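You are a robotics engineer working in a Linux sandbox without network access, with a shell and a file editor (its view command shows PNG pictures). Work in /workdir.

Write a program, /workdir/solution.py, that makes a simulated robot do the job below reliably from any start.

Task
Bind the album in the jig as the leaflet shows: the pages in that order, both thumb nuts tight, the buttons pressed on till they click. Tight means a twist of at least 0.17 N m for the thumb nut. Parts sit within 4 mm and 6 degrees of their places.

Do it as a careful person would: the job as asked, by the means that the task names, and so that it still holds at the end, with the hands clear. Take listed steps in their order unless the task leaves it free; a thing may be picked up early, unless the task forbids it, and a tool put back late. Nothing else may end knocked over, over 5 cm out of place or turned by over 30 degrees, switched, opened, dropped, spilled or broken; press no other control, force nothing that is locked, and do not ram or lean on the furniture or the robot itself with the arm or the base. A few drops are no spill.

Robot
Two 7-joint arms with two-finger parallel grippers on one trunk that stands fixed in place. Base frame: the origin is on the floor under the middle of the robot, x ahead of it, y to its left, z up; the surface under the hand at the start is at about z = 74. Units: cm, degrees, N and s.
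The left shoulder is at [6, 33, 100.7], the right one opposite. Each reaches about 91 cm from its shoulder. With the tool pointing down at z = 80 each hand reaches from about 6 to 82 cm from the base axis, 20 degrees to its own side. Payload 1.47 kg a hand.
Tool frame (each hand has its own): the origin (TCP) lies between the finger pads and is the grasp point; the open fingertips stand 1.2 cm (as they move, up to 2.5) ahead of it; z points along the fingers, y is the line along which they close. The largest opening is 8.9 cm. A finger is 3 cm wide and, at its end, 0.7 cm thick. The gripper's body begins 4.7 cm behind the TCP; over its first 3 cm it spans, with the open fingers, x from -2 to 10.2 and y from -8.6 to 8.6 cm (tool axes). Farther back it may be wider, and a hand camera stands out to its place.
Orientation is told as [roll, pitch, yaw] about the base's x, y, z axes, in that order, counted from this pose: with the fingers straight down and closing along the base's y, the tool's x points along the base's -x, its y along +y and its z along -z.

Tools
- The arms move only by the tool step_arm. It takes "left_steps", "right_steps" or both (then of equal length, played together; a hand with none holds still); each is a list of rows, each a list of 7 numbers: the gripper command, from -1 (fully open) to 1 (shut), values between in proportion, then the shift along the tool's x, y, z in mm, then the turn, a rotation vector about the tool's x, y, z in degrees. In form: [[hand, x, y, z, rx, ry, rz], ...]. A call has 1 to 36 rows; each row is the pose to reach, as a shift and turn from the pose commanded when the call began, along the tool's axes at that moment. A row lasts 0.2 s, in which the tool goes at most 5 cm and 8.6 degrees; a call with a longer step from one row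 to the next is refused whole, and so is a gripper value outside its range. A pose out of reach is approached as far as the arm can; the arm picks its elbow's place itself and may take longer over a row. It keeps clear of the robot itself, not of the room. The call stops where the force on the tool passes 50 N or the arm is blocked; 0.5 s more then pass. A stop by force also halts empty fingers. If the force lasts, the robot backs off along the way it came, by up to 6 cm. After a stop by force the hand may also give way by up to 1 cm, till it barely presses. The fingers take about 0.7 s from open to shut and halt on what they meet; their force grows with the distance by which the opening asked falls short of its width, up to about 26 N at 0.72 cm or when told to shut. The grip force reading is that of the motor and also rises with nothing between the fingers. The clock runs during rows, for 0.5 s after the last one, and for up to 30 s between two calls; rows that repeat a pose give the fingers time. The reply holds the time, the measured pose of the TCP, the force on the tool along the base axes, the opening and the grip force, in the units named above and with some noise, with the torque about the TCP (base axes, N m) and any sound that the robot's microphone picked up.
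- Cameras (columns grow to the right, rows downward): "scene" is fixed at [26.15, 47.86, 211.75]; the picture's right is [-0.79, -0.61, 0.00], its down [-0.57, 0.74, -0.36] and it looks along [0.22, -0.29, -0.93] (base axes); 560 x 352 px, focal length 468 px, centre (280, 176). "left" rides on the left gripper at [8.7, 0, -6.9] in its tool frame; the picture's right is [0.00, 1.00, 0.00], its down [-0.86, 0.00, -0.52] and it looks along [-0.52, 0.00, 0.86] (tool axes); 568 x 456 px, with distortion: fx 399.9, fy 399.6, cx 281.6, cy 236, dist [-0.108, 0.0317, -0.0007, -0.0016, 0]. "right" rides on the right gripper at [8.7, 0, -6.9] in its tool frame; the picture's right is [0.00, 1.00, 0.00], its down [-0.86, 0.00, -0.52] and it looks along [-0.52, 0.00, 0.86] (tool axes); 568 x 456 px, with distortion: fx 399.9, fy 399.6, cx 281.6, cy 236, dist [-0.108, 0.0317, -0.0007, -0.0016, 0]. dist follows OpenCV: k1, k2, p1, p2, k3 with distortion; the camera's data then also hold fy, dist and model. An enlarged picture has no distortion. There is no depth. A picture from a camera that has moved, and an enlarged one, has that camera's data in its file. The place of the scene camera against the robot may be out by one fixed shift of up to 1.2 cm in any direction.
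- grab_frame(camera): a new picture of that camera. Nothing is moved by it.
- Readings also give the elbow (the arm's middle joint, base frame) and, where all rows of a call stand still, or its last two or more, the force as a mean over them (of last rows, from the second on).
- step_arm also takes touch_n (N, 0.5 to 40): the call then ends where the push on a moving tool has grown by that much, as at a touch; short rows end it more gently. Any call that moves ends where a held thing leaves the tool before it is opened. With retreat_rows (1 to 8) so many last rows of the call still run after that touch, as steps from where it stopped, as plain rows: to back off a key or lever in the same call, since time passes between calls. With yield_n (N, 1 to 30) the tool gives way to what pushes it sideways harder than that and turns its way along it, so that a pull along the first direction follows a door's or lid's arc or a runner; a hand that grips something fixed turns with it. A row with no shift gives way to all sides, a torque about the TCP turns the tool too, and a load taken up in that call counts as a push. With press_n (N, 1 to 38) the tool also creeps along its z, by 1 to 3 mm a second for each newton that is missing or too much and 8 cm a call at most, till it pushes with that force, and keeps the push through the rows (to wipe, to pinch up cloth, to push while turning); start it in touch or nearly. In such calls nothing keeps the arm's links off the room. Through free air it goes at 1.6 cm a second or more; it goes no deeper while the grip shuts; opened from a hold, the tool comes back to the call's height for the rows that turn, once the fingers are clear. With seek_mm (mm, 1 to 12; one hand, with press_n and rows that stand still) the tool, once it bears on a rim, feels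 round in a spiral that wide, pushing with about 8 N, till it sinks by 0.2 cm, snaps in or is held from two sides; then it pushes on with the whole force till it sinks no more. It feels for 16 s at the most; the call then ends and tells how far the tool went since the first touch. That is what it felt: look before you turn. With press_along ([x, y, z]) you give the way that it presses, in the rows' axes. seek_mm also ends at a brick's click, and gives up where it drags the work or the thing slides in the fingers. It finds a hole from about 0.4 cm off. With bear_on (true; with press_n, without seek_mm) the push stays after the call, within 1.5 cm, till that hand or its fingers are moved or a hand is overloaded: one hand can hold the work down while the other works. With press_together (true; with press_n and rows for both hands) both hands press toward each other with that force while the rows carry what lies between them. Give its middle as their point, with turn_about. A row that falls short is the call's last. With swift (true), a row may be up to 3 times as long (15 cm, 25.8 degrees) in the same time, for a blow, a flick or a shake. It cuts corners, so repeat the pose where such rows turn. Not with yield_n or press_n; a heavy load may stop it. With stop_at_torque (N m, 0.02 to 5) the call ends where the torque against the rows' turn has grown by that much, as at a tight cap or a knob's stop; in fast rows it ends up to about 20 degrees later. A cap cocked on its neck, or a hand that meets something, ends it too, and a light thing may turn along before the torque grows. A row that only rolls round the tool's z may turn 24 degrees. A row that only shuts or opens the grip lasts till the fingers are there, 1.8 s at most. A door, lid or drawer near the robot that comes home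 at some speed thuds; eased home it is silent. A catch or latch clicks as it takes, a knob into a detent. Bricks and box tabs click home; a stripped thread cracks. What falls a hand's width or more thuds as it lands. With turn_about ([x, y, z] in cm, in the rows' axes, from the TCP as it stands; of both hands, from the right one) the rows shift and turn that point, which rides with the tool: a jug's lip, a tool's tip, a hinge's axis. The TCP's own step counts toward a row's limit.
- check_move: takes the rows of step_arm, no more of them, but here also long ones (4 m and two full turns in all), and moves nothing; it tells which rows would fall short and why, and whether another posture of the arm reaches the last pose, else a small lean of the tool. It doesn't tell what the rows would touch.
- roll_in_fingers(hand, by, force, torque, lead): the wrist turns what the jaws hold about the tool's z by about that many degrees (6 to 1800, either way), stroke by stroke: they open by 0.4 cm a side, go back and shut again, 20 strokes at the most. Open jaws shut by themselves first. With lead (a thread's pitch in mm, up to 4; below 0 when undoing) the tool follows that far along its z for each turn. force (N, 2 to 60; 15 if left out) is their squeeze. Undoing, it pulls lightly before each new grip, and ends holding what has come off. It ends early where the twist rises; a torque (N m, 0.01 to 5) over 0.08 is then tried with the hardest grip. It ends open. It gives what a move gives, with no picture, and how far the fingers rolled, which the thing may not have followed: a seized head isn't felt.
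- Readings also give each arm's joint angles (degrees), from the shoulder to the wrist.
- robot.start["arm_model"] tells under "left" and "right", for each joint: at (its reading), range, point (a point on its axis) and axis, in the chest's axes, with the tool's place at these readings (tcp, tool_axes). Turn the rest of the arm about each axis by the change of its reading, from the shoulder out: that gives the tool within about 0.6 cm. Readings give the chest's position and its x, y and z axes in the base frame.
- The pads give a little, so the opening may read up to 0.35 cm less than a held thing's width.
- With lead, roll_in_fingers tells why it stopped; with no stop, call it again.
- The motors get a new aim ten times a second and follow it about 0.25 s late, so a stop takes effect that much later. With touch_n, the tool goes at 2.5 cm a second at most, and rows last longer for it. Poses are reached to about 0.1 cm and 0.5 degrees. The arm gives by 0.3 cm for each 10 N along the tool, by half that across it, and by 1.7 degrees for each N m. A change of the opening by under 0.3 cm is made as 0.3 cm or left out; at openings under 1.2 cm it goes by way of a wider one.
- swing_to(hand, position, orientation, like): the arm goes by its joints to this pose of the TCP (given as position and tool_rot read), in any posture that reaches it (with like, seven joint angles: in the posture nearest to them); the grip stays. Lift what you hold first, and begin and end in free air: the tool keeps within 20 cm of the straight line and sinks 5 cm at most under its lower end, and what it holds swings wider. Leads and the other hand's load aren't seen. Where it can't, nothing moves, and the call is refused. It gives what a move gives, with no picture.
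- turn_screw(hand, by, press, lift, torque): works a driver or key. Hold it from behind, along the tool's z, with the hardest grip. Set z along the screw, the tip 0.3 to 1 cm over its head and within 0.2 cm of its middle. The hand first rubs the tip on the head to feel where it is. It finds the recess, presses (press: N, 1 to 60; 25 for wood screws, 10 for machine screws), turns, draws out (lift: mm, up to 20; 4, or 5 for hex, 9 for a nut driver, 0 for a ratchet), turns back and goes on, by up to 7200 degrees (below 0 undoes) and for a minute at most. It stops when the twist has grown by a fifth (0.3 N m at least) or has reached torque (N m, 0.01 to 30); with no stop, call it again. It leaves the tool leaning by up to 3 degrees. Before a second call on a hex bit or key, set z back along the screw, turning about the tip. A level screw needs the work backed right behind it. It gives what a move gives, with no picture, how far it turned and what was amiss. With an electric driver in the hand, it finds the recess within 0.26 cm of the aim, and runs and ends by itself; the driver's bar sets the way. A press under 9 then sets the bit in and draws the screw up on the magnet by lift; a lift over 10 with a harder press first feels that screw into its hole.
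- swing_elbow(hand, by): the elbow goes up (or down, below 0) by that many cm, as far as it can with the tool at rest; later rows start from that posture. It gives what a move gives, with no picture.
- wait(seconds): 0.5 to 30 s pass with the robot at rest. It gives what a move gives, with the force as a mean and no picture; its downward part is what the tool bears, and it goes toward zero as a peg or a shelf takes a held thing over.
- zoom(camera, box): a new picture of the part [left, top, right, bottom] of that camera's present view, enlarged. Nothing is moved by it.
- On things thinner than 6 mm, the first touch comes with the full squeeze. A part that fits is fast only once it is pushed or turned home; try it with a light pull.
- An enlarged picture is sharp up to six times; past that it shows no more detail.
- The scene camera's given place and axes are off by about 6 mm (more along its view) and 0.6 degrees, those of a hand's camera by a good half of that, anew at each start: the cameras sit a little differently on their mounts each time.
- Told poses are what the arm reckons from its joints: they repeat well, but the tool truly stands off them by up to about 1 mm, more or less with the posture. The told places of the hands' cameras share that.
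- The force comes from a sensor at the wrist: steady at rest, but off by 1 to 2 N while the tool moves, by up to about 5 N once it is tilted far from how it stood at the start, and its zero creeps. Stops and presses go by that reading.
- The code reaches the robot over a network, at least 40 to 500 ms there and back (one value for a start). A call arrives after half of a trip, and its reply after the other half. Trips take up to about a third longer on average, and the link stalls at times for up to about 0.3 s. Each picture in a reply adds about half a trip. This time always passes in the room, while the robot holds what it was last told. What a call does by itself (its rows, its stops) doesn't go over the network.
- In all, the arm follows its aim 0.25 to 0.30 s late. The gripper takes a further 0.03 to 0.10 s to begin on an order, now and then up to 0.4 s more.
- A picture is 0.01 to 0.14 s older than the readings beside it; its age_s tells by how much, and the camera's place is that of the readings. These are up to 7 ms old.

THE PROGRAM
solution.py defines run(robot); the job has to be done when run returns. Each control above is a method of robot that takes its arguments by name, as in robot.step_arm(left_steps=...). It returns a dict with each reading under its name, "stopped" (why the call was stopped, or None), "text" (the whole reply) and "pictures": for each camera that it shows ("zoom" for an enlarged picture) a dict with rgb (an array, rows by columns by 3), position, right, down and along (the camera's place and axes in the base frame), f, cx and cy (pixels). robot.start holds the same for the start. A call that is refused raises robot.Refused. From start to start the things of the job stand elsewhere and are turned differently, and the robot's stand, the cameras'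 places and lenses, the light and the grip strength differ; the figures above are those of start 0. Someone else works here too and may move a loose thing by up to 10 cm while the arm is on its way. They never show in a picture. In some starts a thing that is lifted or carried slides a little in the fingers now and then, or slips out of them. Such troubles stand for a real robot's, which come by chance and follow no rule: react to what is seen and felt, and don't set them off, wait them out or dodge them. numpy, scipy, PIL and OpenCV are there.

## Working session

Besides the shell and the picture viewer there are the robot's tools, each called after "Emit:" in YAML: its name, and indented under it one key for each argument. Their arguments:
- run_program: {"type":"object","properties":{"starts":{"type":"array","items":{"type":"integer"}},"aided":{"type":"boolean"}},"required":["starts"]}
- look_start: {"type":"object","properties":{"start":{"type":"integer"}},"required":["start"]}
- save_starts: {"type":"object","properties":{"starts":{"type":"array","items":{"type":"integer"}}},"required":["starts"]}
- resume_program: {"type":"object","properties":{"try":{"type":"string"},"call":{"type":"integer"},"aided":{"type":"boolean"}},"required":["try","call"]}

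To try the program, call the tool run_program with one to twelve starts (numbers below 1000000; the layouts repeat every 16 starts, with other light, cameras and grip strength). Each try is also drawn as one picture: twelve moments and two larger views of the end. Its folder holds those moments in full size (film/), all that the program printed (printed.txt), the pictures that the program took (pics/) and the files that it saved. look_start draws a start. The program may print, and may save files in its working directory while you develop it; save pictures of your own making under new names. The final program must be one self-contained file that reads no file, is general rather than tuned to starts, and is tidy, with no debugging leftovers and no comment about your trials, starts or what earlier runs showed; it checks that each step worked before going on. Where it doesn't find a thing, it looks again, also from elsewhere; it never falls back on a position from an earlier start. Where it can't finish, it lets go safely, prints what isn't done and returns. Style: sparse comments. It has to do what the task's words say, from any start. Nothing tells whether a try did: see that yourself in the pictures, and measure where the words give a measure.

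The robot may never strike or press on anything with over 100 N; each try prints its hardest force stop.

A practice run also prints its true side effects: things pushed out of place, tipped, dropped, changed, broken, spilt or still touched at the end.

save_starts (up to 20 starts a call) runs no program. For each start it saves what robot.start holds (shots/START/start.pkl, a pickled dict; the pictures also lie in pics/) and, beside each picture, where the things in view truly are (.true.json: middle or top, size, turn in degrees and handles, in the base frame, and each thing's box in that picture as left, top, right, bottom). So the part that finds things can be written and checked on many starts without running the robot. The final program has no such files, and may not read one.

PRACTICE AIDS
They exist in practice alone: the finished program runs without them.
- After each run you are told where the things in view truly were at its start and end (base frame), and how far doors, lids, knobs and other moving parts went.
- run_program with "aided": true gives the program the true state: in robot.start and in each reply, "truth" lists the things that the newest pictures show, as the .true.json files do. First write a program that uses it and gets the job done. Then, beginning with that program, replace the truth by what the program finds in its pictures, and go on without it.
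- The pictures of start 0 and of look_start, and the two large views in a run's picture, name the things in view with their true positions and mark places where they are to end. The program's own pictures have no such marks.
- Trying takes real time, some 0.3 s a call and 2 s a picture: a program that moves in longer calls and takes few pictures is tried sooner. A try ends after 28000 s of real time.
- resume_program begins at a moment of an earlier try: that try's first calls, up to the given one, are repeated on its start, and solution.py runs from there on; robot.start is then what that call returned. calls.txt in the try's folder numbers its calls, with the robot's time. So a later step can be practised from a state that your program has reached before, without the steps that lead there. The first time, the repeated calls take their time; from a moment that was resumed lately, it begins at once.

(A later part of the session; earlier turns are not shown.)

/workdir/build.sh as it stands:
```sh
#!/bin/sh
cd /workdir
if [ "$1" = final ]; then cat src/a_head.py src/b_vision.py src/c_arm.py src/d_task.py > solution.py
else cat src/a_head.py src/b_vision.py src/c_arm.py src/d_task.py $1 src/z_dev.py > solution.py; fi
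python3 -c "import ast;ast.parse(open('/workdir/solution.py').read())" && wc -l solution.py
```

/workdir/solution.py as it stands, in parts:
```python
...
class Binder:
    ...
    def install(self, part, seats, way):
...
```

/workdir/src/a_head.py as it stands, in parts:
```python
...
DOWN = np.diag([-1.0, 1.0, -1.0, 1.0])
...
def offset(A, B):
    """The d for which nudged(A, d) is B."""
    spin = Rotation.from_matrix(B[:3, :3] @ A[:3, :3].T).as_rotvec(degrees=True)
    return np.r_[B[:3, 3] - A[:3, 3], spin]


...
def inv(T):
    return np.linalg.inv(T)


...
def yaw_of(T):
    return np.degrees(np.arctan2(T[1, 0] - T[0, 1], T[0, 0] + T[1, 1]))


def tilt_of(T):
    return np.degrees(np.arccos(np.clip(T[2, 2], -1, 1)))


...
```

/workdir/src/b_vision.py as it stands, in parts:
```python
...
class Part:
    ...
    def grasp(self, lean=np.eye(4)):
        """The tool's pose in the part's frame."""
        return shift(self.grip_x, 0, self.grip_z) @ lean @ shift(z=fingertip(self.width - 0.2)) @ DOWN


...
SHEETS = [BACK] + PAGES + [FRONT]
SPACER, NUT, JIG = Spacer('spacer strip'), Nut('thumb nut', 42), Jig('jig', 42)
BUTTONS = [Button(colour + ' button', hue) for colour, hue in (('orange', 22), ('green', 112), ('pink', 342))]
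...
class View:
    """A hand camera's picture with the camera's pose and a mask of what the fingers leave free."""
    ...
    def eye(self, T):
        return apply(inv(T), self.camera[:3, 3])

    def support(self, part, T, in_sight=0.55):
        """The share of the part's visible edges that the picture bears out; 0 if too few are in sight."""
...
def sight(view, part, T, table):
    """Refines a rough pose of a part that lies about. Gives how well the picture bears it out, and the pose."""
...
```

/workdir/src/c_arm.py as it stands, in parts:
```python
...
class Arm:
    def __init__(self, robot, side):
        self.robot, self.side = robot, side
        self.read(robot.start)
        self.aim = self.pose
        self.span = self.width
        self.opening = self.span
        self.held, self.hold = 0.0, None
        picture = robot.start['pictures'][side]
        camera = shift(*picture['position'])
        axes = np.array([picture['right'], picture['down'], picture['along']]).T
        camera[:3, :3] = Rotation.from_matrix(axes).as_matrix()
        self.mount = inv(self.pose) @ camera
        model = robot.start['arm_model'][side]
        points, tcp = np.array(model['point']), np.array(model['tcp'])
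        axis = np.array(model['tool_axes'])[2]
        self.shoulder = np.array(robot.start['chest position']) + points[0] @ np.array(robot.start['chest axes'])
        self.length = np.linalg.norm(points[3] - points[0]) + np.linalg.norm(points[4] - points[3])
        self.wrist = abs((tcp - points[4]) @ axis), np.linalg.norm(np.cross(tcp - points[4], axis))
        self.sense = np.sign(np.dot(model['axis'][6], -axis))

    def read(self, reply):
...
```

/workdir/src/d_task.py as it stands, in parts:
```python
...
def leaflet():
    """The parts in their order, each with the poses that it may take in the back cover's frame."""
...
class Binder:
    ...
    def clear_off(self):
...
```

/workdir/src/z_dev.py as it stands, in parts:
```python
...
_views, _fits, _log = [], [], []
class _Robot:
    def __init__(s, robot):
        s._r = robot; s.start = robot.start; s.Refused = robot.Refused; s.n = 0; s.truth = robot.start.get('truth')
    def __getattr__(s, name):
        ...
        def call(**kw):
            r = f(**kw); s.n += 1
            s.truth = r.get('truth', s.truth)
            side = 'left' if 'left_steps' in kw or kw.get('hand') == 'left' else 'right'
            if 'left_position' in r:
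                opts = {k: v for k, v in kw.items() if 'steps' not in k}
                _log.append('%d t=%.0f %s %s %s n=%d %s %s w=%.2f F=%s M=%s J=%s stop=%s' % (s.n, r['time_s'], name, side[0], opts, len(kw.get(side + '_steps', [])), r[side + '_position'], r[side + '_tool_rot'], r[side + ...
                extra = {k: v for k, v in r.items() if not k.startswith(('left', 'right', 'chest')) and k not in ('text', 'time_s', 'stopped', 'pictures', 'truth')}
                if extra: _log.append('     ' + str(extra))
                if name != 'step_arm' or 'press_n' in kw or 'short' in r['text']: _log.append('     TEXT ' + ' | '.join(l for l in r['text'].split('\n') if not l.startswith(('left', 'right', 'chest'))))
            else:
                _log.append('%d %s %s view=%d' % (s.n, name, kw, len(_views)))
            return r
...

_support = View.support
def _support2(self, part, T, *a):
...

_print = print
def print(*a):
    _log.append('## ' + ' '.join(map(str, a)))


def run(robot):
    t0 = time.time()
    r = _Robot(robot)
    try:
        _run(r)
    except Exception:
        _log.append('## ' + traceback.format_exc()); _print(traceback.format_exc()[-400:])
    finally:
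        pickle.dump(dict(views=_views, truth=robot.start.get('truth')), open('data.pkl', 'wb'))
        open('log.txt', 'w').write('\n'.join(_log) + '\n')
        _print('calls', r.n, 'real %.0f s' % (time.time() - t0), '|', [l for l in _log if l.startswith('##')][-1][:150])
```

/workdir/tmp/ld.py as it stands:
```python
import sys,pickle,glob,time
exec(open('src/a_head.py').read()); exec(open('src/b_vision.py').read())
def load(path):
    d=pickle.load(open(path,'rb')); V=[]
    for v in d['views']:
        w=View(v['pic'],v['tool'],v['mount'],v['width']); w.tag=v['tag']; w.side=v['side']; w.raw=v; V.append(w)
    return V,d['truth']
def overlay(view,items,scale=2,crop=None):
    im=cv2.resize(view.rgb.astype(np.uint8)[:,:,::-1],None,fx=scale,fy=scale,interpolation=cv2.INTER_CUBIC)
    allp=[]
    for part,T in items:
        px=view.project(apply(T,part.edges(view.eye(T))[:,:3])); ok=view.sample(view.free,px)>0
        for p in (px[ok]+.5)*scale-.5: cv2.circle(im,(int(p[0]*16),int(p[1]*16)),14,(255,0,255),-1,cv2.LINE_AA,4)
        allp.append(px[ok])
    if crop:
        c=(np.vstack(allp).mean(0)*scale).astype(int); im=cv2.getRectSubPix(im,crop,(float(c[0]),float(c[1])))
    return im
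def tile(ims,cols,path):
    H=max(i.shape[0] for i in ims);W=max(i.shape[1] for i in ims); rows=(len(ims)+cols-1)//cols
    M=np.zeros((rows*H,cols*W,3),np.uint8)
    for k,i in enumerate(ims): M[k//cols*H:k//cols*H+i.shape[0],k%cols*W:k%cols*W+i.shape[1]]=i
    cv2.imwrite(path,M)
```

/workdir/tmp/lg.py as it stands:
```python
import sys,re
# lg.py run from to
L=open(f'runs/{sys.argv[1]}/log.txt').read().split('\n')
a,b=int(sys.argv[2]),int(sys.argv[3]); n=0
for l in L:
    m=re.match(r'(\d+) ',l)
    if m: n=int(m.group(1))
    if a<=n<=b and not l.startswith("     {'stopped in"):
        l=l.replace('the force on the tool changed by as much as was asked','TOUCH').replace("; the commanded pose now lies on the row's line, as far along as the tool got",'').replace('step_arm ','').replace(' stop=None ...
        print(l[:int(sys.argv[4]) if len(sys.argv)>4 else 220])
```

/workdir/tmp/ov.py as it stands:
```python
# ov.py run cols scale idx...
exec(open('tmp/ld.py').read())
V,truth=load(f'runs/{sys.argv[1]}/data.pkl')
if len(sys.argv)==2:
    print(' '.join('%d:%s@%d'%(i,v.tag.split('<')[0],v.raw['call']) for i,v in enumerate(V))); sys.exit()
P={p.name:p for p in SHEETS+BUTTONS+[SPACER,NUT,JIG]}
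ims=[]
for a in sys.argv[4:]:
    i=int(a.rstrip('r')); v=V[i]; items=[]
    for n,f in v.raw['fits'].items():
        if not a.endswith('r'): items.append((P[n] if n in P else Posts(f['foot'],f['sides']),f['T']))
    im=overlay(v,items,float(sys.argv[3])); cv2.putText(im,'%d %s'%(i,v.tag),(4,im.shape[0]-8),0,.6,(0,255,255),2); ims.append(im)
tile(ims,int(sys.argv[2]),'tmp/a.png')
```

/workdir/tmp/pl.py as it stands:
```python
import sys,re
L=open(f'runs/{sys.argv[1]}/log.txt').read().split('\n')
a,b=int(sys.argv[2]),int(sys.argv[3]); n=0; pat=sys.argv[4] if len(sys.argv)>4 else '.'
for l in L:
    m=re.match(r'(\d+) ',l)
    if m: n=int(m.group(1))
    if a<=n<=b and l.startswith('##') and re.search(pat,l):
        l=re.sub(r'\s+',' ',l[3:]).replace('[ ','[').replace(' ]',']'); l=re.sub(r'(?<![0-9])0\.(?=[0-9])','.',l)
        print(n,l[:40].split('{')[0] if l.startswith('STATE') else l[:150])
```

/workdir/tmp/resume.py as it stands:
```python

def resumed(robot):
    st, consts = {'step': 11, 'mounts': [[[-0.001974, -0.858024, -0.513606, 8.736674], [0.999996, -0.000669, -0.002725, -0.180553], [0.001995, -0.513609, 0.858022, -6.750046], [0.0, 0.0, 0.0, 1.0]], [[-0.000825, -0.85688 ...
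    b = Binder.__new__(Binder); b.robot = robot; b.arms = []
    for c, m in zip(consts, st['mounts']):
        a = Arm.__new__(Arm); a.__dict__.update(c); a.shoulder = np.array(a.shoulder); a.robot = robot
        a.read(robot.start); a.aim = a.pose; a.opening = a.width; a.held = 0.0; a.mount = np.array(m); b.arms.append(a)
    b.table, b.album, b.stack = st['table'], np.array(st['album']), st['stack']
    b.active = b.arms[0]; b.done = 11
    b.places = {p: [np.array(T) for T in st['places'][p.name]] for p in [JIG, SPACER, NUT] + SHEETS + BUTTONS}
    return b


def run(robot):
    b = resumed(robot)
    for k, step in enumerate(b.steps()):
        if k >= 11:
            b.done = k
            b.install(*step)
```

View /workdir/tmp/a.png

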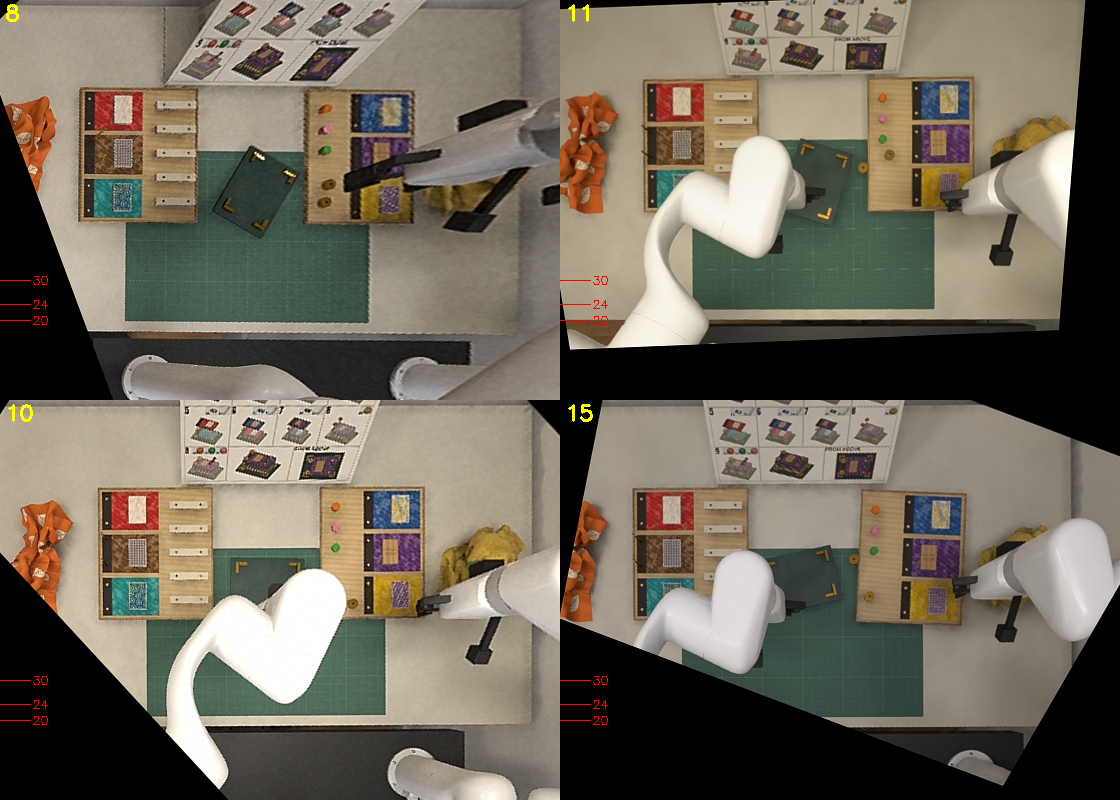

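```bash
cd /workdir && python3 - <<'E'
s=open('src/z_dev.py').read()
a=s.index('_support = View.support'); b=s.index('_print = print')
s=s[:a]+'''def _fmt(v):
    if isinstance(v, Part): return v.name.split()[0]
    if isinstance(v, Arm): return v.side[0]
    if isinstance(v, View): return 'v%d' % v.index
    if isinstance(v, np.ndarray) and v.shape == (4, 4):
        W = v @ DOWN if v[2, 2] < -0.5 else v
        return '<%.2f %.2f %.2f y%.1f t%.1f>' % (*W[:3, 3], yaw_of(W), tilt_of(W))
    if isinstance(v, np.ndarray): return str(np.round(v, 2).tolist())
    if isinstance(v, (list, tuple)): return '(' + ','.join(map(_fmt, v[:6])) + ')'
    if isinstance(v, (float, np.floating)): return '%.2f' % v
    return str(v)


def _keep(view, part, T, q):
    if hasattr(view, 'index'):
        _views[view.index]['fits'][part.name] = dict(T=T, q=q, foot=getattr(part, 'foot', None), sides=getattr(part, 'sides', None))


def _trace(owner, name, enter=None, leave=None):
    f = getattr(owner, name)
    def g(self, *a, **k):
        if enter: _log.append('## > %s %s' % (name, _fmt(enter(self, *a))))
        try:
            r = f(self, *a, **k)
        except (Amiss, Blocked, Slipped, Stuck) as e:
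            if not hasattr(e, 'told'):
                e.told = True; tb = traceback.extract_tb(e.__traceback__)[-1]
                _log.append('## !! %s %s in %s:%d (%s) hold=%s' % (type(e).__name__, e, tb.name, tb.lineno, name, _fmt(self.arm.hold) if getattr(self, 'arm', None) else ''))
                _events.append('%s:%s@%d' % (_state[0], tb.name, _state[1].n))
            raise
        if leave: _log.append('## < %s %s' % (name, _fmt(leave(self, r, *a))))
        return r
    setattr(owner, name, g)


_events, _state = [], ['', None]
_best_fit = best_fit
def best_fit(view, part, T, *a):
    q, P = _best_fit(view, part, T, *a); _keep(view, part, P, q)
    _log.append('##   fit %s %s q=%.2f d=%s' % (_fmt(view), _fmt(part), q, _fmt(offset(np.eye(4), inv(T) @ P))))
    return q, P


def _recognised(b, r, view, part, T):
    if r is not None: _keep(view, part, r, 0)
    return [view, part, r, view.support(part, r) if r is not None else sight(view, part, T, b.table)]


def _installing(b, part, seats):
    _state[0] = '%d%s' % (len(b.fitted), _fmt(part))
    _log.append('## STATE ' + repr(dict(step=len(b.fitted), table=float(b.table), anchor=b.anchor.tolist(), album=b.album.tolist(), side=b.arm.side,
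        mounts=[a.mount.tolist() for a in b.arms], places={p.name: [T.tolist() for T in v] for p, v in b.places.items()}, fitted=[T.tolist() for _, T in b.fitted])))
    return [len(b.fitted), part]


_trace(Binder, 'install', _installing)
_trace(Binder, 'survey', None, lambda b, r: ' '.join('%s:%d' % (_fmt(p), len(v)) for p, v in b.places.items()))
_trace(Binder, 'feel_table', None, lambda b, r, arm: b.table)
_trace(Binder, 'calibrate', lambda b, arm: _state.append(arm.mount) or arm, lambda b, r, arm: offset(_state[-1], arm.mount))
_trace(Binder, 'find_jig', None, lambda b, r: b.anchor)
_trace(Binder, 'search', None, lambda b, r, part, near: [part, near, r])
_trace(Binder, 'recognise', None, _recognised)
_trace(Binder, 'take', None, lambda b, r: [b.arm, r, b.arm.width, offset(np.eye(4), b.part.grasp() @ b.arm.hold)])
_trace(Binder, 'put_down', lambda b: b.part, lambda b, r: b.spot)
_trace(Binder, 'find_album', None, lambda b, r, *a: offset(b.anchor, b.album))
_trace(Binder, 'look_at_load', None, lambda b, r: offset(np.eye(4), b.part.grasp() @ b.arm.hold))
_trace(Binder, 'check', None, lambda b, r, seat: offset(b.album @ seat, b.spot))
for _n in ('fit_part', 'prepare', 'clear_off'): _trace(Binder, _n)
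_trace(Arm, 'sink', None, lambda a, r, T, end, *x: [r, 'to', end, offset(T, a.pose)[[0, 1, 3, 4, 5]], a.force])
_trace(Arm, 'roll', None, lambda a, r, by: [r, a.pose])

'''+s[b:]
s=s.replace("    r = _Robot(robot)\n","    r = _state[1] = _Robot(robot)\n")
s=s.replace("""[l for l in _log if l.startswith('##')][-1][:150])""","""'sim %s' % r.t, ' '.join(_events), *[l for l in _log if l.startswith('## Stopped')])""")
s=s.replace("s.n = 0;","s.n = s.t = 0;").replace("r = f(**kw); s.n += 1\n","r = f(**kw); s.n += 1; s.t = r.get('time_s', s.t)\n")
open('src/z_dev.py','w').write(s)
E
cat > tmp/mkresume.py <<'E'
# mkresume.py run step: writes tmp/resume.py, prints the call to resume from
import sys,re,pickle,numpy as np
exec(open('src/a_head.py').read()); exec(open('src/b_vision.py').read()); exec(open('src/c_arm.py').read())
run,step=sys.argv[1],int(sys.argv[2]); L=open(f'runs/{run}/log.txt').read().split('\n')
for l in L:
    m=re.match(r'(\d+) t=',l)
    if m: last=int(m.group(1))
    if l.startswith('## STATE'):
        st=eval(l[l.index('{'):])
        if st['step']==step: break
class R: start=pickle.load(open('shots/%d/start.pkl'%(int(run.split('start')[1].split('_')[0])%16),'rb'))
arms=[{a:(np.array(v).tolist() if not isinstance(v,str) else v) for a,v in Arm(R,s).__dict__.items() if a in('side','span','shoulder','length','wrist','sense')} for s in('left','right')]
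open('tmp/resume.py','w').write(f'''

def resumed(robot):
    st, consts = {st!r}, {arms!r}
    b = Binder.__new__(Binder); b.robot = robot; b.arms = []
    for c, m in zip(consts, st['mounts']):
        a = Arm.__new__(Arm); a.__dict__.update(c); a.shoulder = np.array(a.shoulder); a.robot = robot
        a.read(robot.start); a.aim = a.pose; a.opening = a.width; a.held = 0.0; a.hold = None; a.mount = np.array(m); b.arms.append(a)
    b.table, b.album, b.anchor, b.adrift = st['table'], np.array(st['album']), np.array(st['anchor']), False
    b.arm = b.arms[st['side'] == 'right']
    b.fitted = [(s[0], np.array(T)) for s, T in zip(leaflet(), st['fitted'])]
    b.places = {{p: [np.array(T) for T in st['places'][p.name]] for p in [JIG, SPACER, NUT] + SHEETS + BUTTONS}}
    return b


def run(robot):
    b = resumed(robot)
    for step in leaflet()[{step}:{sys.argv[3] if len(sys.argv)>3 else ''}]:
        b.install(*step)
    b.clear_off()
''')
print('resume at call',last,'step',step)
E
./build.sh && python3 -m pyflakes solution.py 2>&1 | head; python3 -c "import solution"
```

```text
1279 solution.py
python3.13: No module named pyflakes
```

Emit:
run_program:
  starts: [19,20,22,24]
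  aided: true

```text
start 19: the program ran to its end; ended at 126 s after 49 calls; force stops 0; side effects: none; picture: runs/017_start19/film.png
truly, at the start (base frame, cm): binding jig middle [65.1, 8.3, 74.7], turned 84.0 degrees; brown back cover middle [61.0, 42.2, 77.8], turned -90.0 degrees; spacer strip middle [49.4, 27.8, 75.5], turned 0.0 degrees; yellow album page middle [50.4, -22.8, 75.1], turned -90.0 degrees; spacer strip middle [55.2, 27.8, 75.5], turned 0.0 degrees; teal album page middle [50.4, 42.2, 75.1], turned -90.0 degrees; spacer strip middle [61.0, 27.8, 75.5], turned 0.0 degrees; red album page middle [71.6, 42.2, 75.1], turned -90.0 degrees; spacer strip middle [66.8, 27.8, 75.5], turned 0.0 degrees; blue album page middle [71.6, -22.8, 75.1], turned -90.0 degrees; spacer strip middle [72.6, 27.8, 75.5], turned 0.0 degrees; purple front cover middle [61.0, -22.8, 75.1], turned -90.0 degrees; thumb nut middle [52.2, -6.1, 75.2], turned -139.0 degrees; thumb nut middle [57.3, -8.9, 75.2], turned 28.0 degrees; pink snap button middle [67.0, -8.5, 75.6], turned 90.0 degrees; green snap button middle [62.0, -8.5, 75.6], turned 90.0 degrees
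truly, at the end (base frame, cm): binding jig middle [65.1, 8.3, 74.7], turned 84.0 degrees; brown back cover middle [61.0, 42.2, 77.8], turned -90.0 degrees; spacer strip middle [49.4, 27.8, 75.5], turned 0.0 degrees; yellow album page middle [50.4, -22.8, 75.1], turned -90.0 degrees; spacer strip middle [55.2, 27.8, 75.5], turned 0.0 degrees; teal album page middle [50.4, 42.2, 75.1], turned -90.0 degrees; spacer strip middle [61.0, 27.8, 75.5], turned 0.0 degrees; red album page middle [71.6, 42.2, 75.1], turned -90.0 degrees; spacer strip middle [66.8, 27.8, 75.5], turned 0.0 degrees; blue album page middle [71.6, -22.8, 75.1], turned -90.0 degrees; spacer strip middle [72.6, 27.8, 75.5], turned 0.0 degrees; purple front cover middle [61.0, -22.8, 75.1], turned -90.0 degrees; thumb nut middle [52.2, -6.1, 75.2], turned -139.0 degrees; thumb nut middle [57.3, -8.9, 75.2], turned 28.0 degrees; pink snap button middle [67.0, -8.5, 75.6], turned 90.0 degrees; green snap button middle [62.0, -8.5, 75.6], turned 90.0 degrees
calls 49 real 428 s | sim 126.0 :calibrate@46 ## Stopped: the left camera could not be checked. Not fitted: brown back cover, spacer strip, yellow page, spacer strip, teal page, spacer strip, red page, spacer strip, blue page, spacer strip, purple front cover, thumb nut, thumb nut, orange button, green button, pink button.

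start 20: the program ran to its end; ended at 512 s after 283 calls; force stops 0; side effects: none; picture: runs/017_start20/film.png
truly, at the start (base frame, cm): binding jig middle [59.0, 8.5, 74.7], turned -90.0 degrees; brown back cover middle [61.0, 42.2, 77.8], turned -90.0 degrees; spacer strip middle [49.4, 27.8, 75.5], turned 0.0 degrees; yellow album page middle [50.4, -22.8, 75.1], turned -90.0 degrees; spacer strip middle [55.2, 27.8, 75.5], turned 0.0 degrees; teal album page middle [50.4, 42.2, 75.1], turned -90.0 degrees; spacer strip middle [61.0, 27.8, 75.5], turned 0.0 degrees; red album page middle [71.6, 42.2, 75.1], turned -90.0 degrees; spacer strip middle [66.8, 27.8, 75.5], turned 0.0 degrees; blue album page middle [71.6, -22.8, 75.1], turned -90.0 degrees; spacer strip middle [72.6, 27.8, 75.5], turned 0.0 degrees; purple front cover middle [61.0, -22.8, 75.1], turned -90.0 degrees; thumb nut middle [52.1, -9.4, 75.2], turned 135.0 degrees; thumb nut middle [57.6, -4.0, 74.9], turned -180.0 degrees; pink snap button middle [67.0, -8.5, 75.6], turned 90.0 degrees; green snap button middle [62.0, -8.5, 75.6], turned 90.0 degrees
truly, at the end (base frame, cm): binding jig middle [59.0, 8.5, 74.7], turned -90.0 degrees; brown back cover middle [59.0, 8.5, 78.0], turned -90.0 degrees; spacer strip middle [49.4, 27.8, 75.5], turned 0.0 degrees; yellow album page middle [41.2, 8.6, 74.5], turned -167.0 degrees; spacer strip middle [55.2, 27.8, 75.5], turned 0.0 degrees; teal album page middle [50.4, 42.2, 75.1], turned -90.0 degrees; spacer strip middle [61.0, 27.8, 75.5], turned 0.0 degrees; red album page middle [71.6, 42.2, 75.1], turned -90.0 degrees; spacer strip middle [59.1, 14.5, 75.5], turned 90.0 degrees; blue album page middle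 [71.6, -22.8, 75.1], turned -90.0 degrees; spacer strip middle [72.6, 27.8, 75.5], turned 0.0 degrees; purple front cover middle [61.0, -22.8, 75.1], turned -90.0 degrees; thumb nut middle [52.1, -9.4, 75.2], turned 135.0 degrees; thumb nut middle [57.6, -4.0, 74.9], turned -180.0 degrees; pink snap button middle [67.0, -8.5, 75.6], turned 90.0 degrees; green snap button middle [62.0, -8.5, 75.6], turned 90.0 degrees
calls 283 real 1170 s | sim 512.0 2yellow:find_album@90 2yellow:find_album@113 2yellow:find_album@138 2yellow:find_album@159 2yellow:find_album@180 2yellow:find_album@201 2yellow:play@218 2yellow:find_album@235 2yellow:find_album@258 2yellow:find_album@279 2yellow:install@279 2yellow:play@280 ## Stopped: the yellow page could not be fitted. Not fitted: yellow page, spacer strip, teal page, spacer strip, red page, spacer strip, blue page, spacer strip, purple front cover, thumb nut, thumb nut, orange button, green button, pink button.

start 22: the program ran to its end; ended at 578 s after 311 calls; force stops 0; side effects: none; picture: runs/017_start22/film.png
truly, at the start (base frame, cm): binding jig middle [64.6, 9.0, 74.7], turned 167.0 degrees; brown back cover middle [61.0, 42.2, 77.8], turned -90.0 degrees; spacer strip middle [49.4, 27.8, 75.5], turned 0.0 degrees; yellow album page middle [50.4, -22.8, 75.1], turned -90.0 degrees; spacer strip middle [55.2, 27.8, 75.5], turned 0.0 degrees; teal album page middle [50.4, 42.2, 75.1], turned -90.0 degrees; spacer strip middle [61.0, 27.8, 75.5], turned 0.0 degrees; red album page middle [71.6, 42.2, 75.1], turned -90.0 degrees; spacer strip middle [66.8, 27.8, 75.5], turned 0.0 degrees; blue album page middle [71.6, -22.8, 75.1], turned -90.0 degrees; spacer strip middle [72.6, 27.8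, 75.5], turned 0.0 degrees; purple front cover middle [61.0, -22.8, 75.1], turned -90.0 degrees; thumb nut middle [55.1, -12.8, 75.2], turned 167.0 degrees; thumb nut middle [50.1, -4.0, 74.9], turned -155.0 degrees; pink snap button middle [67.0, -8.5, 75.6], turned 90.0 degrees; green snap button middle [62.0, -8.5, 75.6], turned 90.0 degrees
truly, at the end (base frame, cm): binding jig middle [64.6, 9.0, 74.7], turned 167.0 degrees; brown back cover middle [64.5, 9.0, 78.0], turned -13.0 degrees; spacer strip middle [49.4, 27.8, 75.5], turned 0.0 degrees; yellow album page middle [43.5, 9.1, 74.5], turned 180.0 degrees; spacer strip middle [55.2, 27.8, 75.5], turned 0.0 degrees; teal album page middle [50.4, 42.2, 75.1], turned -90.0 degrees; spacer strip middle [61.0, 27.8, 75.5], turned 0.0 degrees; red album page middle [71.6, 42.2, 75.1], turned -90.0 degrees; spacer strip middle [58.9, 10.3, 75.5], turned -13.0 degrees; blue album page middle [71.6, -22.8, 75.1], turned -90.0 degrees; spacer strip middle [72.6, 27.8, 75.5], turned 0.0 degrees; purple front cover middle [61.0, -22.8, 75.1], turned -90.0 degrees; thumb nut middle [55.1, -12.8, 75.2], turned 167.0 degrees; thumb nut middle [50.1, -4.0, 74.9], turned -155.0 degrees; pink snap button middle [67.0, -8.5, 75.6], turned 90.0 degrees; green snap button middle [62.0, -8.5, 75.6], turned 90.0 degrees
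calls 311 real 1298 s | sim 577.8 2yellow:find_album@90 2yellow:find_album@119 2yellow:find_album@142 2yellow:find_album@165 2yellow:find_album@188 2yellow:find_album@211 2yellow:find_album@234 2yellow:find_album@257 2yellow:find_album@280 2yellow:find_album@303 2yellow:install@303 ## Stopped: the yellow page could not be fitted. Not fitted: yellow page, spacer strip, teal page, spacer strip, red page, spacer strip, blue page, spacer strip, purple front cover, thumb nut, thumb nut, orange button, green button, pink button.

start 24: the program ran to its end; ended at 95 s after 35 calls; force stops 0; side effects: none; picture: runs/017_start24/film.png
truly, at the start (base frame, cm): binding jig middle [52.3, 7.1, 74.7], turned 150.0 degrees; brown back cover middle [61.0, 42.2, 77.8], turned -90.0 degrees; spacer strip middle [49.4, 27.8, 75.5], turned 0.0 degrees; yellow album page middle [50.4, -22.8, 75.1], turned -90.0 degrees; spacer strip middle [55.2, 27.8, 75.5], turned 0.0 degrees; teal album page middle [50.4, 42.2, 75.1], turned -90.0 degrees; spacer strip middle [61.0, 27.8, 75.5], turned 0.0 degrees; red album page middle [71.6, 42.2, 75.1], turned -90.0 degrees; spacer strip middle [66.8, 27.8, 75.5], turned 0.0 degrees; blue album page middle [71.6, -22.8, 75.1], turned -90.0 degrees; spacer strip middle [72.6, 27.8, 75.5], turned 0.0 degrees; purple front cover middle [61.0, -22.8, 75.1], turned -90.0 degrees; thumb nut middle [49.5, -8.5, 75.2], turned 90.0 degrees; thumb nut middle [53.8, -9.5, 75.2], turned 84.0 degrees; pink snap button middle [67.0, -8.5, 75.6], turned 90.0 degrees; green snap button middle [62.0, -8.5, 75.6], turned 90.0 degrees
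truly, at the end (base frame, cm): binding jig middle [52.3, 7.1, 74.7], turned 150.0 degrees; brown back cover middle [61.0, 42.2, 77.8], turned -90.0 degrees; spacer strip middle [49.4, 27.8, 75.5], turned 0.0 degrees; yellow album page middle [50.4, -22.8, 75.1], turned -90.0 degrees; spacer strip middle [55.2, 27.8, 75.5], turned 0.0 degrees; teal album page middle [50.4, 42.2, 75.1], turned -90.0 degrees; spacer strip middle [61.0, 27.8, 75.5], turned 0.0 degrees; red album page middle [71.6, 42.2, 75.1], turned -90.0 degrees; spacer strip middle [66.8, 27.8, 75.5], turned 0.0 degrees; blue album page middle [71.6, -22.8, 75.1], turned -90.0 degrees; spacer strip middle [72.6, 27.8, 75.5], turned 0.0 degrees; purple front cover middle [61.0, -22.8, 75.1], turned -90.0 degrees; thumb nut middle [49.5, -8.5, 75.2], turned 90.0 degrees; thumb nut middle [53.8, -9.5, 75.2], turned 84.0 degrees; pink snap button middle [67.0, -8.5, 75.6], turned 90.0 degrees; green snap button middle [62.0, -8.5, 75.6], turned 90.0 degrees
calls 35 real 372 s | sim 94.4 :calibrate@32 ## Stopped: the right camera could not be checked. Not fitted: brown back cover, spacer strip, yellow page, spacer strip, teal page, spacer strip, red page, spacer strip, blue page, spacer strip, purple front cover, thumb nut, thumb nut, orange button, green button, pink button.
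```

```bash
cd /workdir; python3 tmp/pl.py 017_start22 0 120; python3 tmp/ov.py 017_start22; python3 tmp/pl.py 017_start19 0 120; python3 tmp/ov.py 017_start19;  python3 tmp/ov.py 017_start24
```

```text
13 < survey jig:1 spacer:5 thumb:2 brown:1 yellow:1 teal:1 red:1 blue:1 purple:1 orange:1 green:1 pink:1
13 < search (jig,None,<64.80 9.20 74.00 y167.0 t.0>)
16 < feel_table 73.99
16 > calibrate r
24 < calibrate [-.13, -.16, .19, .06, .3, .01]
30 < feel_table 73.96
30 > calibrate l
38 < calibrate [-.17, .02, -.33, -.23, .13, -.0]
42 < recognise (v9,jig,<64.58 9.08 73.96 y-12.9 t.0>,.90)
42 < find_jig <64.58 9.08 74.76 y-12.9 t.0>
42 STATE 
42 > install (0,brown)
42 < search (brown,None,<61.18 42.32 74.60 y-89.9 t.0>)
45 < recognise (v10,brown,<60.93 42.24 74.56 y-89.9 t.0>,.88)
47 < recognise (v11,brown,<60.94 42.29 74.56 y-89.9 t.0>,.89)
48 < sink (-.01,to,.00,[-.0, -.01, -.1, -.3, .07],[.2, .0, .3])
49 < take (l,True,6.60,[.02, .0, -.02, .1, -.1, -.07])
53  fit v12 brown q=.85 d=[-.02, .01, -.0, .0, -.02, .05]
53 < look_at_load [.0, .01, -.03, .1, -.12, -.02]
53  fit v12 jig q=.97 d=[-.03, -.03, -.03, -.0, -.0, .01]
53 < find_album [-.04, -.03, -.03, -.0, -.0, .01]
55 < sink (-.01,to,-.20,[-.03, -.06, .1, -.04, -.03],[-.3, .3, 2.2])
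58  fit v13 brown q=.87 d=[-.0, -.05, .02, -.05, -.01, -.04]
58 < check [-.01, -.05, .02, -.05, .0, -.04]
58 STATE 
58 > install (1,spacer)
58 < search (spacer,None,<66.87 27.98 74.60 y90.4 t.0>)
62 < recognise (v14,spacer,<66.76 27.86 75.16 y90.1 t.0>,.95)
64 < recognise (v15,spacer,<66.76 27.89 75.16 y90.1 t.0>,.94)
65 < sink (-.03,to,.00,[.04, -.06, -.1, -.1, -.15],[.0, -.1, .2])
66 < take (l,True,1.80,[.06, .0, .04, .1, -.1, -.35])
69  fit v16 spacer q=.94 d=[.01, .01, -.02, .0, -.07, .6]
69 < look_at_load [.08, .01, .01, .1, -.17, .25]
69  fit v16 posts q=.72 d=[.01, .05, -.03, -.0, -.0, .14]
69 < find_album [.02, .04, -.03, -.0, -.0, .14]
71 < sink (5.05,to,5.10,[.04, .06, .09, .08, -.07],[.2, .0, .0])
72 < sink (.01,to,-.20,[.08, .04, .16, -.04, -.07],[.1, -.2, .4])
75  fit v17 spacer q=.83 d=[.03, -.07, .09, -.26, .54, -.09]
75 < check [.07, .01, .09, -.58, -.13, -.09]
75 STATE 
75 > install (2,yellow)
75 < search (yellow,None,<50.21 -23.00 74.60 y-90.2 t.0>)
79 < recognise (v18,yellow,<50.40 -22.75 74.56 y-90.0 t.0>,.95)
81 < recognise (v19,yellow,<50.39 -22.75 74.56 y-90.0 t.0>,.96)
82 < sink (-.06,to,.00,[-.02, .01, -.0, .1, .17],[.4, .1, .0])
83 < take (l,True,6.60,[-.02, .0, .02, .1, .1, -.17])
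87  fit v20 yellow q=.94 d=[.01, .01, .0, -.05, .01, .21]
87 < look_at_load [-.01, .01, .02, .05, .11, .04]
87  fit v20 posts q=.90 d=[.02, -.0, -.01, -.0, -.0, -.02]
87 < find_album [.02, -.01, -.01, -.0, -.0, -.02]
89 < sink (4.43,to,4.40,[.03, -.03, -.07, -.07, -.11],[-.1, -.1, -.4])
90  fit v21 yellow q=.94 d=[.0, -.0, .0, .01, .04, -.02]
90 < look_at_load [-.0, .0, .02, .06, .15, .02]
90  fit v21 posts q=.00 d=[.0, .0, .0, .0, .0, .0]
90 !! Amiss in find_album:1004 (find_album) hold=<.40 .00 2.40 y-.0 t.2>
90 > put_down yellow
93 < sink (.00,to,-.60,[.05, -.04, .0, .1, -.1],[-.2, -.2, .6])
95 < put_down <43.58 8.97 73.96 y179.9 t.0>
99 < recognise (v22,jig,<64.54 9.10 73.96 y-12.9 t.0>,.86)
99 < find_jig <64.54 9.10 74.76 y-12.9 t.0>
102 < recognise (v23,yellow,<43.58 8.99 73.96 y179.9 t.0>,.94)
104 < recognise (v24,yellow,<39.71 13.82 73.96 y177.1 t.0>,.92)
106 < recognise (v25,yellow,<38.17 15.76 73.96 y176.7 t.0>,.94)
108 < recognise (v26,yellow,<38.18 15.79 73.96 y176.7 t.0>,.94)
110 < recognise (v27,yellow,<38.20 15.76 73.96 y176.6 t.0>,.95)
111 < sink (-.03,to,.00,[-.01, -.01, -.21, -.19, -.13],[.0, .0, .0])
112 < take (l,True,6.60,[-.0, .0, .02, -.2, -.2, .13])
116  fit v28 yellow q=.95 d=[.02, -.0, .02, -.16, -.1, .08]
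116 < look_at_load [.01, -.0, .03, -.36, -.3, .21]
116  fit v28 posts q=.88 d=[.04, -.08, .01, -.0, -.0, -.04]
116 < find_album [.02, -.09, .01, -.0, -.0, -.04]
118 < sink (4.35,to,4.40,[-.01, .01, -.01, -.2, .22],[-.3, .2, -.3])
119  fit v29 yellow q=.91 d=[.01, -.0, -.0, .09, .01, -.0]
119 < look_at_load [.02, -.01, .03, -.27, -.29, .21]
119  fit v29 posts q=.00 d=[-.0, .0, .0, .0, .0, -.0]
119 !! Amiss in find_album:1004 (find_album) hold=<.38 -.01 2.39 y-.2 t.4>
119 > put_down yellow
0:overlook@5 1:overlook@8 2:overlook@13 3:calibrate@20 4:calibrate@22 5:calibrate@24 6:calibrate@34 7:calibrate@36 8:calibrate@38 9:find_jig@42 10:approach@45 11:approach@47 12:look_at_load@53 13:check@58 14:approach@62 15:approach@64 16:look_at_load@69 17:check@75 18:approach@79 19:approach@81 20:look_at_load@87 21:look_at_load@90 22:find_jig@99 23:approach@102 24:approach@104 25:approach@106 26:approach@108 27:approach@110 28:look_at_load@116 29:look_at_load@119 30:find_jig@128 31:approach@131 32:approach@133 33:look_at_load@139 34:look_at_load@142 35:find_jig@151 36:approach@154 37:approach@156 38:look_at_load@162 39:look_at_load@165 40:find_jig@174 41:approach@177 42:approach@179 43:look_at_load@185 44:look_at_load@188 45:find_jig@197 46:approach@200 47:approach@202 48:look_at_load@208 49:look_at_load@211 50:find_jig@220 51:approach@223 52:approach@225 53:look_at_load@231 54:look_at_load@234 55:find_jig@243 56:approach@246 57:approach@248 58:look_at_load@254 59:look_at_load@257 60:find_jig@266 61:approach@269 62:approach@271 63:look_at_load@277 64:look_at_load@280 65:find_jig@289 66:approach@292 67:approach@294 68:look_at_load@300 69:look_at_load@303
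13 < survey jig:2 spacer:5 thumb:2 brown:1 yellow:1 teal:1 red:1 blue:1 purple:1 orange:1 green:1 pink:1
13 < search (jig,None,<65.51 7.71 74.00 y84.5 t.0>)
16 < feel_table 74.04
16 > calibrate r
24 < calibrate [-.12, -.07, -.48, -.03, .02, .01]
30 < feel_table 74.03
30 > calibrate l
46 !! Stuck the left camera could not be checked in calibrate:843 (calibrate) hold=None
46 Stopped: the left camera could not be checked. Not fitted: brown back cover, spacer strip, yellow page, spacer strip, teal page, spacer strip, red pag
0:overlook@5 1:overlook@8 2:overlook@13 3:calibrate@20 4:calibrate@22 5:calibrate@24 6:calibrate@34 7:calibrate@38 8:calibrate@42 9:calibrate@46
0:overlook@5 1:overlook@8 2:overlook@13 3:calibrate@20 4:calibrate@24 5:calibrate@28 6:calibrate@32
```

```bash
cd /workdir && sed -n 99,130p src_old1/d_task.py; grep -n "def thread" -A48 src_old1/d_task.py; grep -n "def find_posts" -A22 src_old1/d_task.py
```

```text
    def calibrate(self, arm):
        """Corrects the camera's mount from three looks at a sheet, with the hand rolled between them."""
        marks = np.array([[x, y, 0.2] for x in (-7, 0, 7) for y in (-4.7, 4.7)])
        sheets = [(part, T) for part in SHEETS[1:] for T in self.places[part][:1]]
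        arm.opening = arm.span
        for part, T in sorted(sheets, key=lambda sheet: -arm.slack(sheet[1] @ DOWN))[:3]:
            views, pixels, poses = [], [], []
            for roll in (120, 0, -120):
                self.move(arm, flat(*T[:2, 3], self.table + 12, arm.bearing(T) + 180 + roll) @ DOWN)
                views.append(arm.look())
                poses.append(self.recognise(views[-1], part, T))
                if poses[-1] is None or gap(poses[-1], T) > 2:
                    break
                pixels.append(views[-1].project(apply(fit(views[-1], part, poses[-1], LOOSE), marks)))
            else:
                def misfit(p):
                    for view in views:
                        view.camera = view.tool @ nudged(arm.mount, p[:6])
                    points = apply(flat(*p[6:8], self.table + TRAY, p[8]), marks)
                    return np.r_[np.ravel([view.project(points) - seen for view, seen in zip(views, pixels)]), p[:6] / 0.4]

                result = least_squares(misfit, np.r_[np.zeros(6), poses[0][:2, 3], yaw_of(poses[0])])
                print('cal', arm.side, result.x[:6].round(2).tolist(), np.abs(result.fun).max().round(2))
                if np.abs(result.fun).max() < 2.5:
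                    arm.mount = nudged(arm.mount, result.x[:6])
                    return
        raise Stuck('the %s camera could not be checked' % arm.side)

    def find_jig(self):
        """Looks where the jig stands now."""
        arm, T = self.arms[0], self.album
        for _ in range(3):
286:    def thread(self, arm, part, hold, seat):
287-        tips = POST_TOP - seat[2, 3]
288-        back, out = (3.5, 3.0) if part is SPACER else (7.8 - part.grip_x + POST_X, 0.0)
289-        thickness = part.height if part is SPACER else part.thickness
290-        hold = self.line_up(arm, part, hold, seat, Posts(self.stack), POST_TOP + 1.6, back, out)
291-        tool = self.album @ seat @ inv(hold)
292-        for _ in range(3):
293-            arm.hover(tool, tips + 0.5)
294-            if arm.sink(tool, tips - 0.9, [tips]) < tips - 0.6:
295-                break
296-        else:
297-            raise Amiss
298-        for attempt in range(4):
299-            view = arm.look()
300-            hold = self.in_hand(view, part, hold)
301-            top = (inv(self.album) @ view.tool @ hold)[2, 3] + thickness
302-            self.album = self.find_album(view, Posts(top))
303-            print('   off by', offset(self.album @ seat @ inv(hold), tool).round(2))
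304-            tool = self.album @ seat @ inv(hold)
305-            if arm.sink(tool, -0.2, [tips - THREAD, 0.0]) < 0.25:
306-                break
307-            arm.rise(0.5)
308-        self.release(arm, part)
309-        self.check_seated(arm, part, seat)
310-        self.stack += thickness
311-        return True
312-
313-    def screw_on(self, arm, part, hold, seat):
314-        side = int(np.sign(seat[1, 3]))
315-        hold = self.line_up(arm, part, hold, seat, Posts(self.stack, (side,)), POST_TOP + 1.2, 5.0)
316-        tool = self.album @ seat @ inv(hold)
317-        arm.hover(tool, THREAD + 0.5)
318-        arm.sink(tool, THREAD - 0.6, [THREAD])
319-        arm.held = 0.0
320-        for _ in range(5):
321-            reply = arm.read(self.robot.roll_in_fingers(hand=arm.side, by=1800, torque=0.25, lead=0.8))
322-            arm.aim = arm.pose
323-            print('rolled', offset(tool, arm.pose).round(2))
324-            if reply['stopped'] or arm.pose[2, 3] - tool[2, 3] < 0.1:
325-                break
326-        self.release(arm, part)
327-        self.check_seated(arm, part, seat)
328-        return True
329-
330-    def press_on(self, arm, part, hold, seat):
331-        cover = shift(z=self.stack - FRONT.thickness)
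332-        self.carry(arm, part, self.album @ shift(z=2.5) @ seat @ inv(hold) @ shift(-4))
333-        view = arm.look()
334-        hold = self.in_hand(view, part, hold)
```

```bash
cd /workdir && python3 tmp/ov.py 017_start22 2 1.0 20 21 && cp tmp/a.png tmp/b.png && python3 tmp/ov.py 017_start24 3 0.8 3 4 5 6 && cp tmp/a.png tmp/c.png && python3 tmp/ov.py 017_start19 3 0.8 3 4 5 6 7 8; grep -n "def in_hand" -A22 src_old1/d_task.py; grep -n "def find_album" -A16 src_old1/d_task.py; grep -n "class Posts" -A22 src_old1/b_vision.py; python3 tmp/lg.py 017_start24 13 35
```

```text
242:    def in_hand(self, view, part, hold):
243-        """The held part's pose in the tool's frame."""
244-        freedom = [0.3, 0.1, 0.2, 1 if part.radius > 5 else 0.05, 2, 1] if part.period else [0.3, 0.1, 0.02, 0, 0.1, 0]
245-        T = view.tool @ hold
246-        for reach in (0.3, 0.1):
247-            T = fit(view, part, T, freedom, reach)
248-        print('in hand', part.name, offset(np.eye(4), inv(view.tool @ hold) @ T).round(2), offset(np.eye(4), part.grasp() @ inv(view.tool) @ T).round(2), round(view.support(part, T, 0.3), 2))
249-        return inv(view.tool) @ T
250-
251-    def find_album(self, view, mark):
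252-        under = shift(z=-JIG_PLATE if mark is JIG else 0)
253-        pivot = shift(POST_X)
254-        starts = [shift(x, y) for x in (0, -0.2, 0.2) for y in (0, -0.2, 0.2)]
255-        spin = 1 if getattr(mark, 'sides', (1, 1))[1:] else 0
256-        support, T = best_fit(view, mark, self.album @ under, [0.3, 0.3, 0.03, 0, 0, spin], starts, 0.02)
257-        print('album', (apply(T @ inv(under), pivot[:3, 3]) - apply(self.album, pivot[:3, 3])).round(2), round(wrap(yaw_of(T) - yaw_of(self.album)), 2), round(support, 2), round(T[2, 3], 2))
258-        return T @ inv(under)
259-
260-    def line_up(self, arm, part, hold, seat, mark, clear, back, out=0.0):
261-        """Holds the part beside its seat, where one picture shows both. Gives the hold."""
262-        self.carry(arm, part, self.album @ shift(-out, 0, clear - seat[2, 3]) @ seat @ inv(hold) @ shift(-back))
263-        view = arm.look()
264-        hold = self.in_hand(view, part, hold)
251:    def find_album(self, view, mark):
252-        under = shift(z=-JIG_PLATE if mark is JIG else 0)
253-        pivot = shift(POST_X)
254-        starts = [shift(x, y) for x in (0, -0.2, 0.2) for y in (0, -0.2, 0.2)]
255-        spin = 1 if getattr(mark, 'sides', (1, 1))[1:] else 0
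256-        support, T = best_fit(view, mark, self.album @ under, [0.3, 0.3, 0.03, 0, 0, spin], starts, 0.02)
257-        print('album', (apply(T @ inv(under), pivot[:3, 3]) - apply(self.album, pivot[:3, 3])).round(2), round(wrap(yaw_of(T) - yaw_of(self.album)), 2), round(support, 2), round(T[2, 3], 2))
258-        return T @ inv(under)
259-
260-    def line_up(self, arm, part, hold, seat, mark, clear, back, out=0.0):
261-        """Holds the part beside its seat, where one picture shows both. Gives the hold."""
262-        self.carry(arm, part, self.album @ shift(-out, 0, clear - seat[2, 3]) @ seat @ inv(hold) @ shift(-back))
263-        view = arm.look()
264-        hold = self.in_hand(view, part, hold)
265-        view.hide(apply(view.tool @ hold, part.edges(view.eye(view.tool @ hold))[:, :3]), 4)
266-        self.album = self.find_album(view, mark)
267-        return hold
170:class Posts(Part):
171-    """The stretch of the posts that stands out of the stack, in the back cover's frame."""
172-
173-    def __init__(self, foot, sides=(-1, 1)):
174-        super().__init__('posts', 42)
175-        self.foot, self.sides = min(foot, POST_TOP - 0.2), sides
176-
177-    def edges(self, eye):
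178-        edges = []
179-        for y in np.array(self.sides) * POST_Y:
180-            facing = np.degrees(np.arctan2(eye[1] - y, eye[0] - POST_X))
181-            edges += drum(POST_X, y, POST_RADIUS, max(self.foot, POST_TOP - 3.5), POST_TOP - 0.1, eye, 0.1)[1:]
182-            edges.append(arc(POST_X, y, POST_TOP - 0.1, POST_RADIUS, facing + 180, 180, 0.04))
183-            edges.append(arc(POST_X, y, POST_TOP, 0.155, pitch=0.04))
184-        return np.vstack(edges)
185-
186-
187-BACK = Sheet('brown back cover', 22, 0.4, holes=False)
188-FRONT = Sheet('purple front cover', 285, 0.4, block=(-0.8, 1.9, 3.0))
189-PAGES = [Sheet(colour + ' page', hue, 0.25) for colour, hue in (('yellow', 48), ('teal', 178), ('red', 357), ('blue', 212))]
190-SHEETS = [BACK] + PAGES + [FRONT]
191-SPACER, NUT, JIG = Spacer('spacer strip'), Nut('thumb nut', 42), Jig('jig', 42)
192-BUTTONS = [Button(colour + ' button', hue) for colour, hue in (('orange', 22), ('green', 112), ('pink', 342))]
13 grab_frame {'camera': 'right'} view=2
## < survey jig:1 spacer:5 thumb:2 brown:1 yellow:1 teal:1 red:1 blue:1 purple:1 orange:1 green:1 pink:1
## < search (jig,None,<52.51 7.40 74.00 y150.0 t0.0>)
14 t=57 swing_to r {'hand': 'right','position': [31.510290129366794,7.402406504990063,90.0],'orientation': [0.0,0.0,180.0],'like': [57.74332141599224,0.0,0.0,110.0,0.0,70.0,57.74332141599224]} n=0 [31.49,7.39,89.97] [0.2
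     TEXT time_s: 56.6
15 t=60 r {} n=7 [31.51,7.46,77.8] [-0.2,-0.4,-179.9] w=1.96 F=[-0.2,0.1,0.5] M=[-0.01,-0.03,0.01] J=[55,19,2,127,0,34,58]
16 t=64 r {'touch_n': 2} n=25 [31.49,7.48,76.54] [-0.2,-0.4,-179.9] w=1.96 F=[0.0,-0.1,0.5] M=[0.02,0.0,0.0] J=[56,21,2,127,-1,32,58] stop=row 15 (right hand): TOUCH
## < feel_table 74.01
## > calibrate r
17 t=66 r {} n=7 [31.44,7.39,89.97] [-0.2,-0.3,-179.9] w=8.84 F=[0.1,0.1,-0.1] M=[-0.02,0.01,0.01] J=[55,6,3,122,0,53,58]
18 t=70 swing_to r {'hand': 'right','position': [50.73567405085369,-23.244565417396963,90.01003809537632],'orientation': [0.0,0.0,-47.69760501383802],'like': [12.30239498616195,0.0,0.0,110.0,0.0,70.0,-120.0]} n=0 [50.73,
     TEXT time_s: 70.4
19 t=72 r {} n=4 [50.7,-23.26,85.99] [0.1,-0.4,-47.8] w=8.84 F=[-0.1,0.1,0.1] M=[-0.02,-0.02,0.01] J=[23,6,-10,129,1,45,-121]
20 grab_frame {'camera': 'right'} view=3
21 t=74 r {} n=2 [50.74,-23.24,89.97] [0.2,-0.4,-47.8] w=8.84 F=[0.0,0.2,0.0] M=[-0.03,-0.01,0.01] J=[23,2,-10,126,0,51,-120]
22 t=76 swing_to r {'hand': 'right','position': [61.2407897807494,-23.246889533584884,90.01003809537632],'orientation': [0.0,0.0,-49.987326522300116],'like': [10.012673477699844,0.0,0.0,110.0,0.0,70.0,-120.00000000000006
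     TEXT time_s: 75.5
23 t=77 r {} n=4 [61.2,-23.27,86.06] [0.3,-0.1,-50.1] w=8.84 F=[-0.1,0.0,0.2] M=[0.01,-0.01,0.0] J=[9,23,1,104,0,52,-120]
24 grab_frame {'camera': 'right'} view=4
25 t=79 r {} n=2 [61.14,-23.28,90.0] [0.3,-0.1,-50.1] w=8.84 F=[-0.3,0.1,-0.5] M=[-0.01,-0.03,0.0] J=[9,20,2,102,0,57,-120]
26 t=81 swing_to r {'hand': 'right','position': [50.73567405085369,-23.244565417396963,90.01003809537632],'orientation': [0.0,0.0,-47.69760501383802],'like': [12.30239498616195,0.0,0.0,110.0,0.0,70.0,-120.0]} n=0 [50.72,
     TEXT time_s: 80.8
27 t=82 r {} n=4 [50.71,-23.25,86.0] [-0.3,0.1,-47.7] w=8.84 F=[0.0,0.0,0.2] M=[0.01,-0.01,0.01] J=[9,6,3,128,0,46,-120]
28 grab_frame {'camera': 'right'} view=5
29 t=85 r {} n=2 [50.72,-23.25,90.02] [-0.2,0.1,-47.7] w=8.84 F=[0.0,-0.1,-0.2] M=[0.01,0.0,0.01] J=[9,3,3,126,0,52,-120]
30 t=86 swing_to r {'hand': 'right','position': [61.2407897807494,-23.246889533584884,90.01003809537632],'orientation': [0.0,0.0,-49.987326522300116],'like': [10.012673477699844,0.0,0.0,110.0,0.0,70.0,-120.00000000000006
     TEXT time_s: 86.2
31 t=88 r {} n=4 [61.16,-23.22,86.0] [-0.1,0.1,-50.0] w=8.84 F=[-0.1,-0.1,0.1] M=[0.02,-0.01,0.0] J=[8,24,3,104,-1,52,-119]
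32 grab_frame {'camera': 'right'} view=6
## !! Stuck the right camera could not be checked in calibrate:843 (calibrate) hold=None
## Stopped: the right camera could not be checked. Not fitted: brown back cover,spacer strip,yellow page,spacer strip,teal page,spacer strip,red page,spacer strip,blue page,spacer strip,purple front cover,thumb nut,thumb
33 t=90 r {} n=2 [61.12,-23.22,90.06] [0.0,0.1,-50.0] w=8.84 F=[-0.2,0.0,-0.4] M=[0.0,-0.03,0.0] J=[7,21,3,101,-1,58,-119]
34 t=93 swing_to r {'hand': 'right','position': [38.0,-42.0,96.01003809537632],'orientation': [0.0,0.0,180.0],'like': [-15.718783639691349,0.0,0.0,110.0,0.0,70.0,-15.718783639691338]} n=0 [37.97,-41.99,95.96] [-0.2,-0.2,
     TEXT time_s: 93.0
35 t=94 r {} n=3 [38.01,-42.02,96.06] [0.3,0.4,-179.9] w=8.84 F=[-0.1,-0.1,-0.1] M=[0.02,-0.01,0.0] J=[-6,-27,-9,144,-5,63,-12]
```

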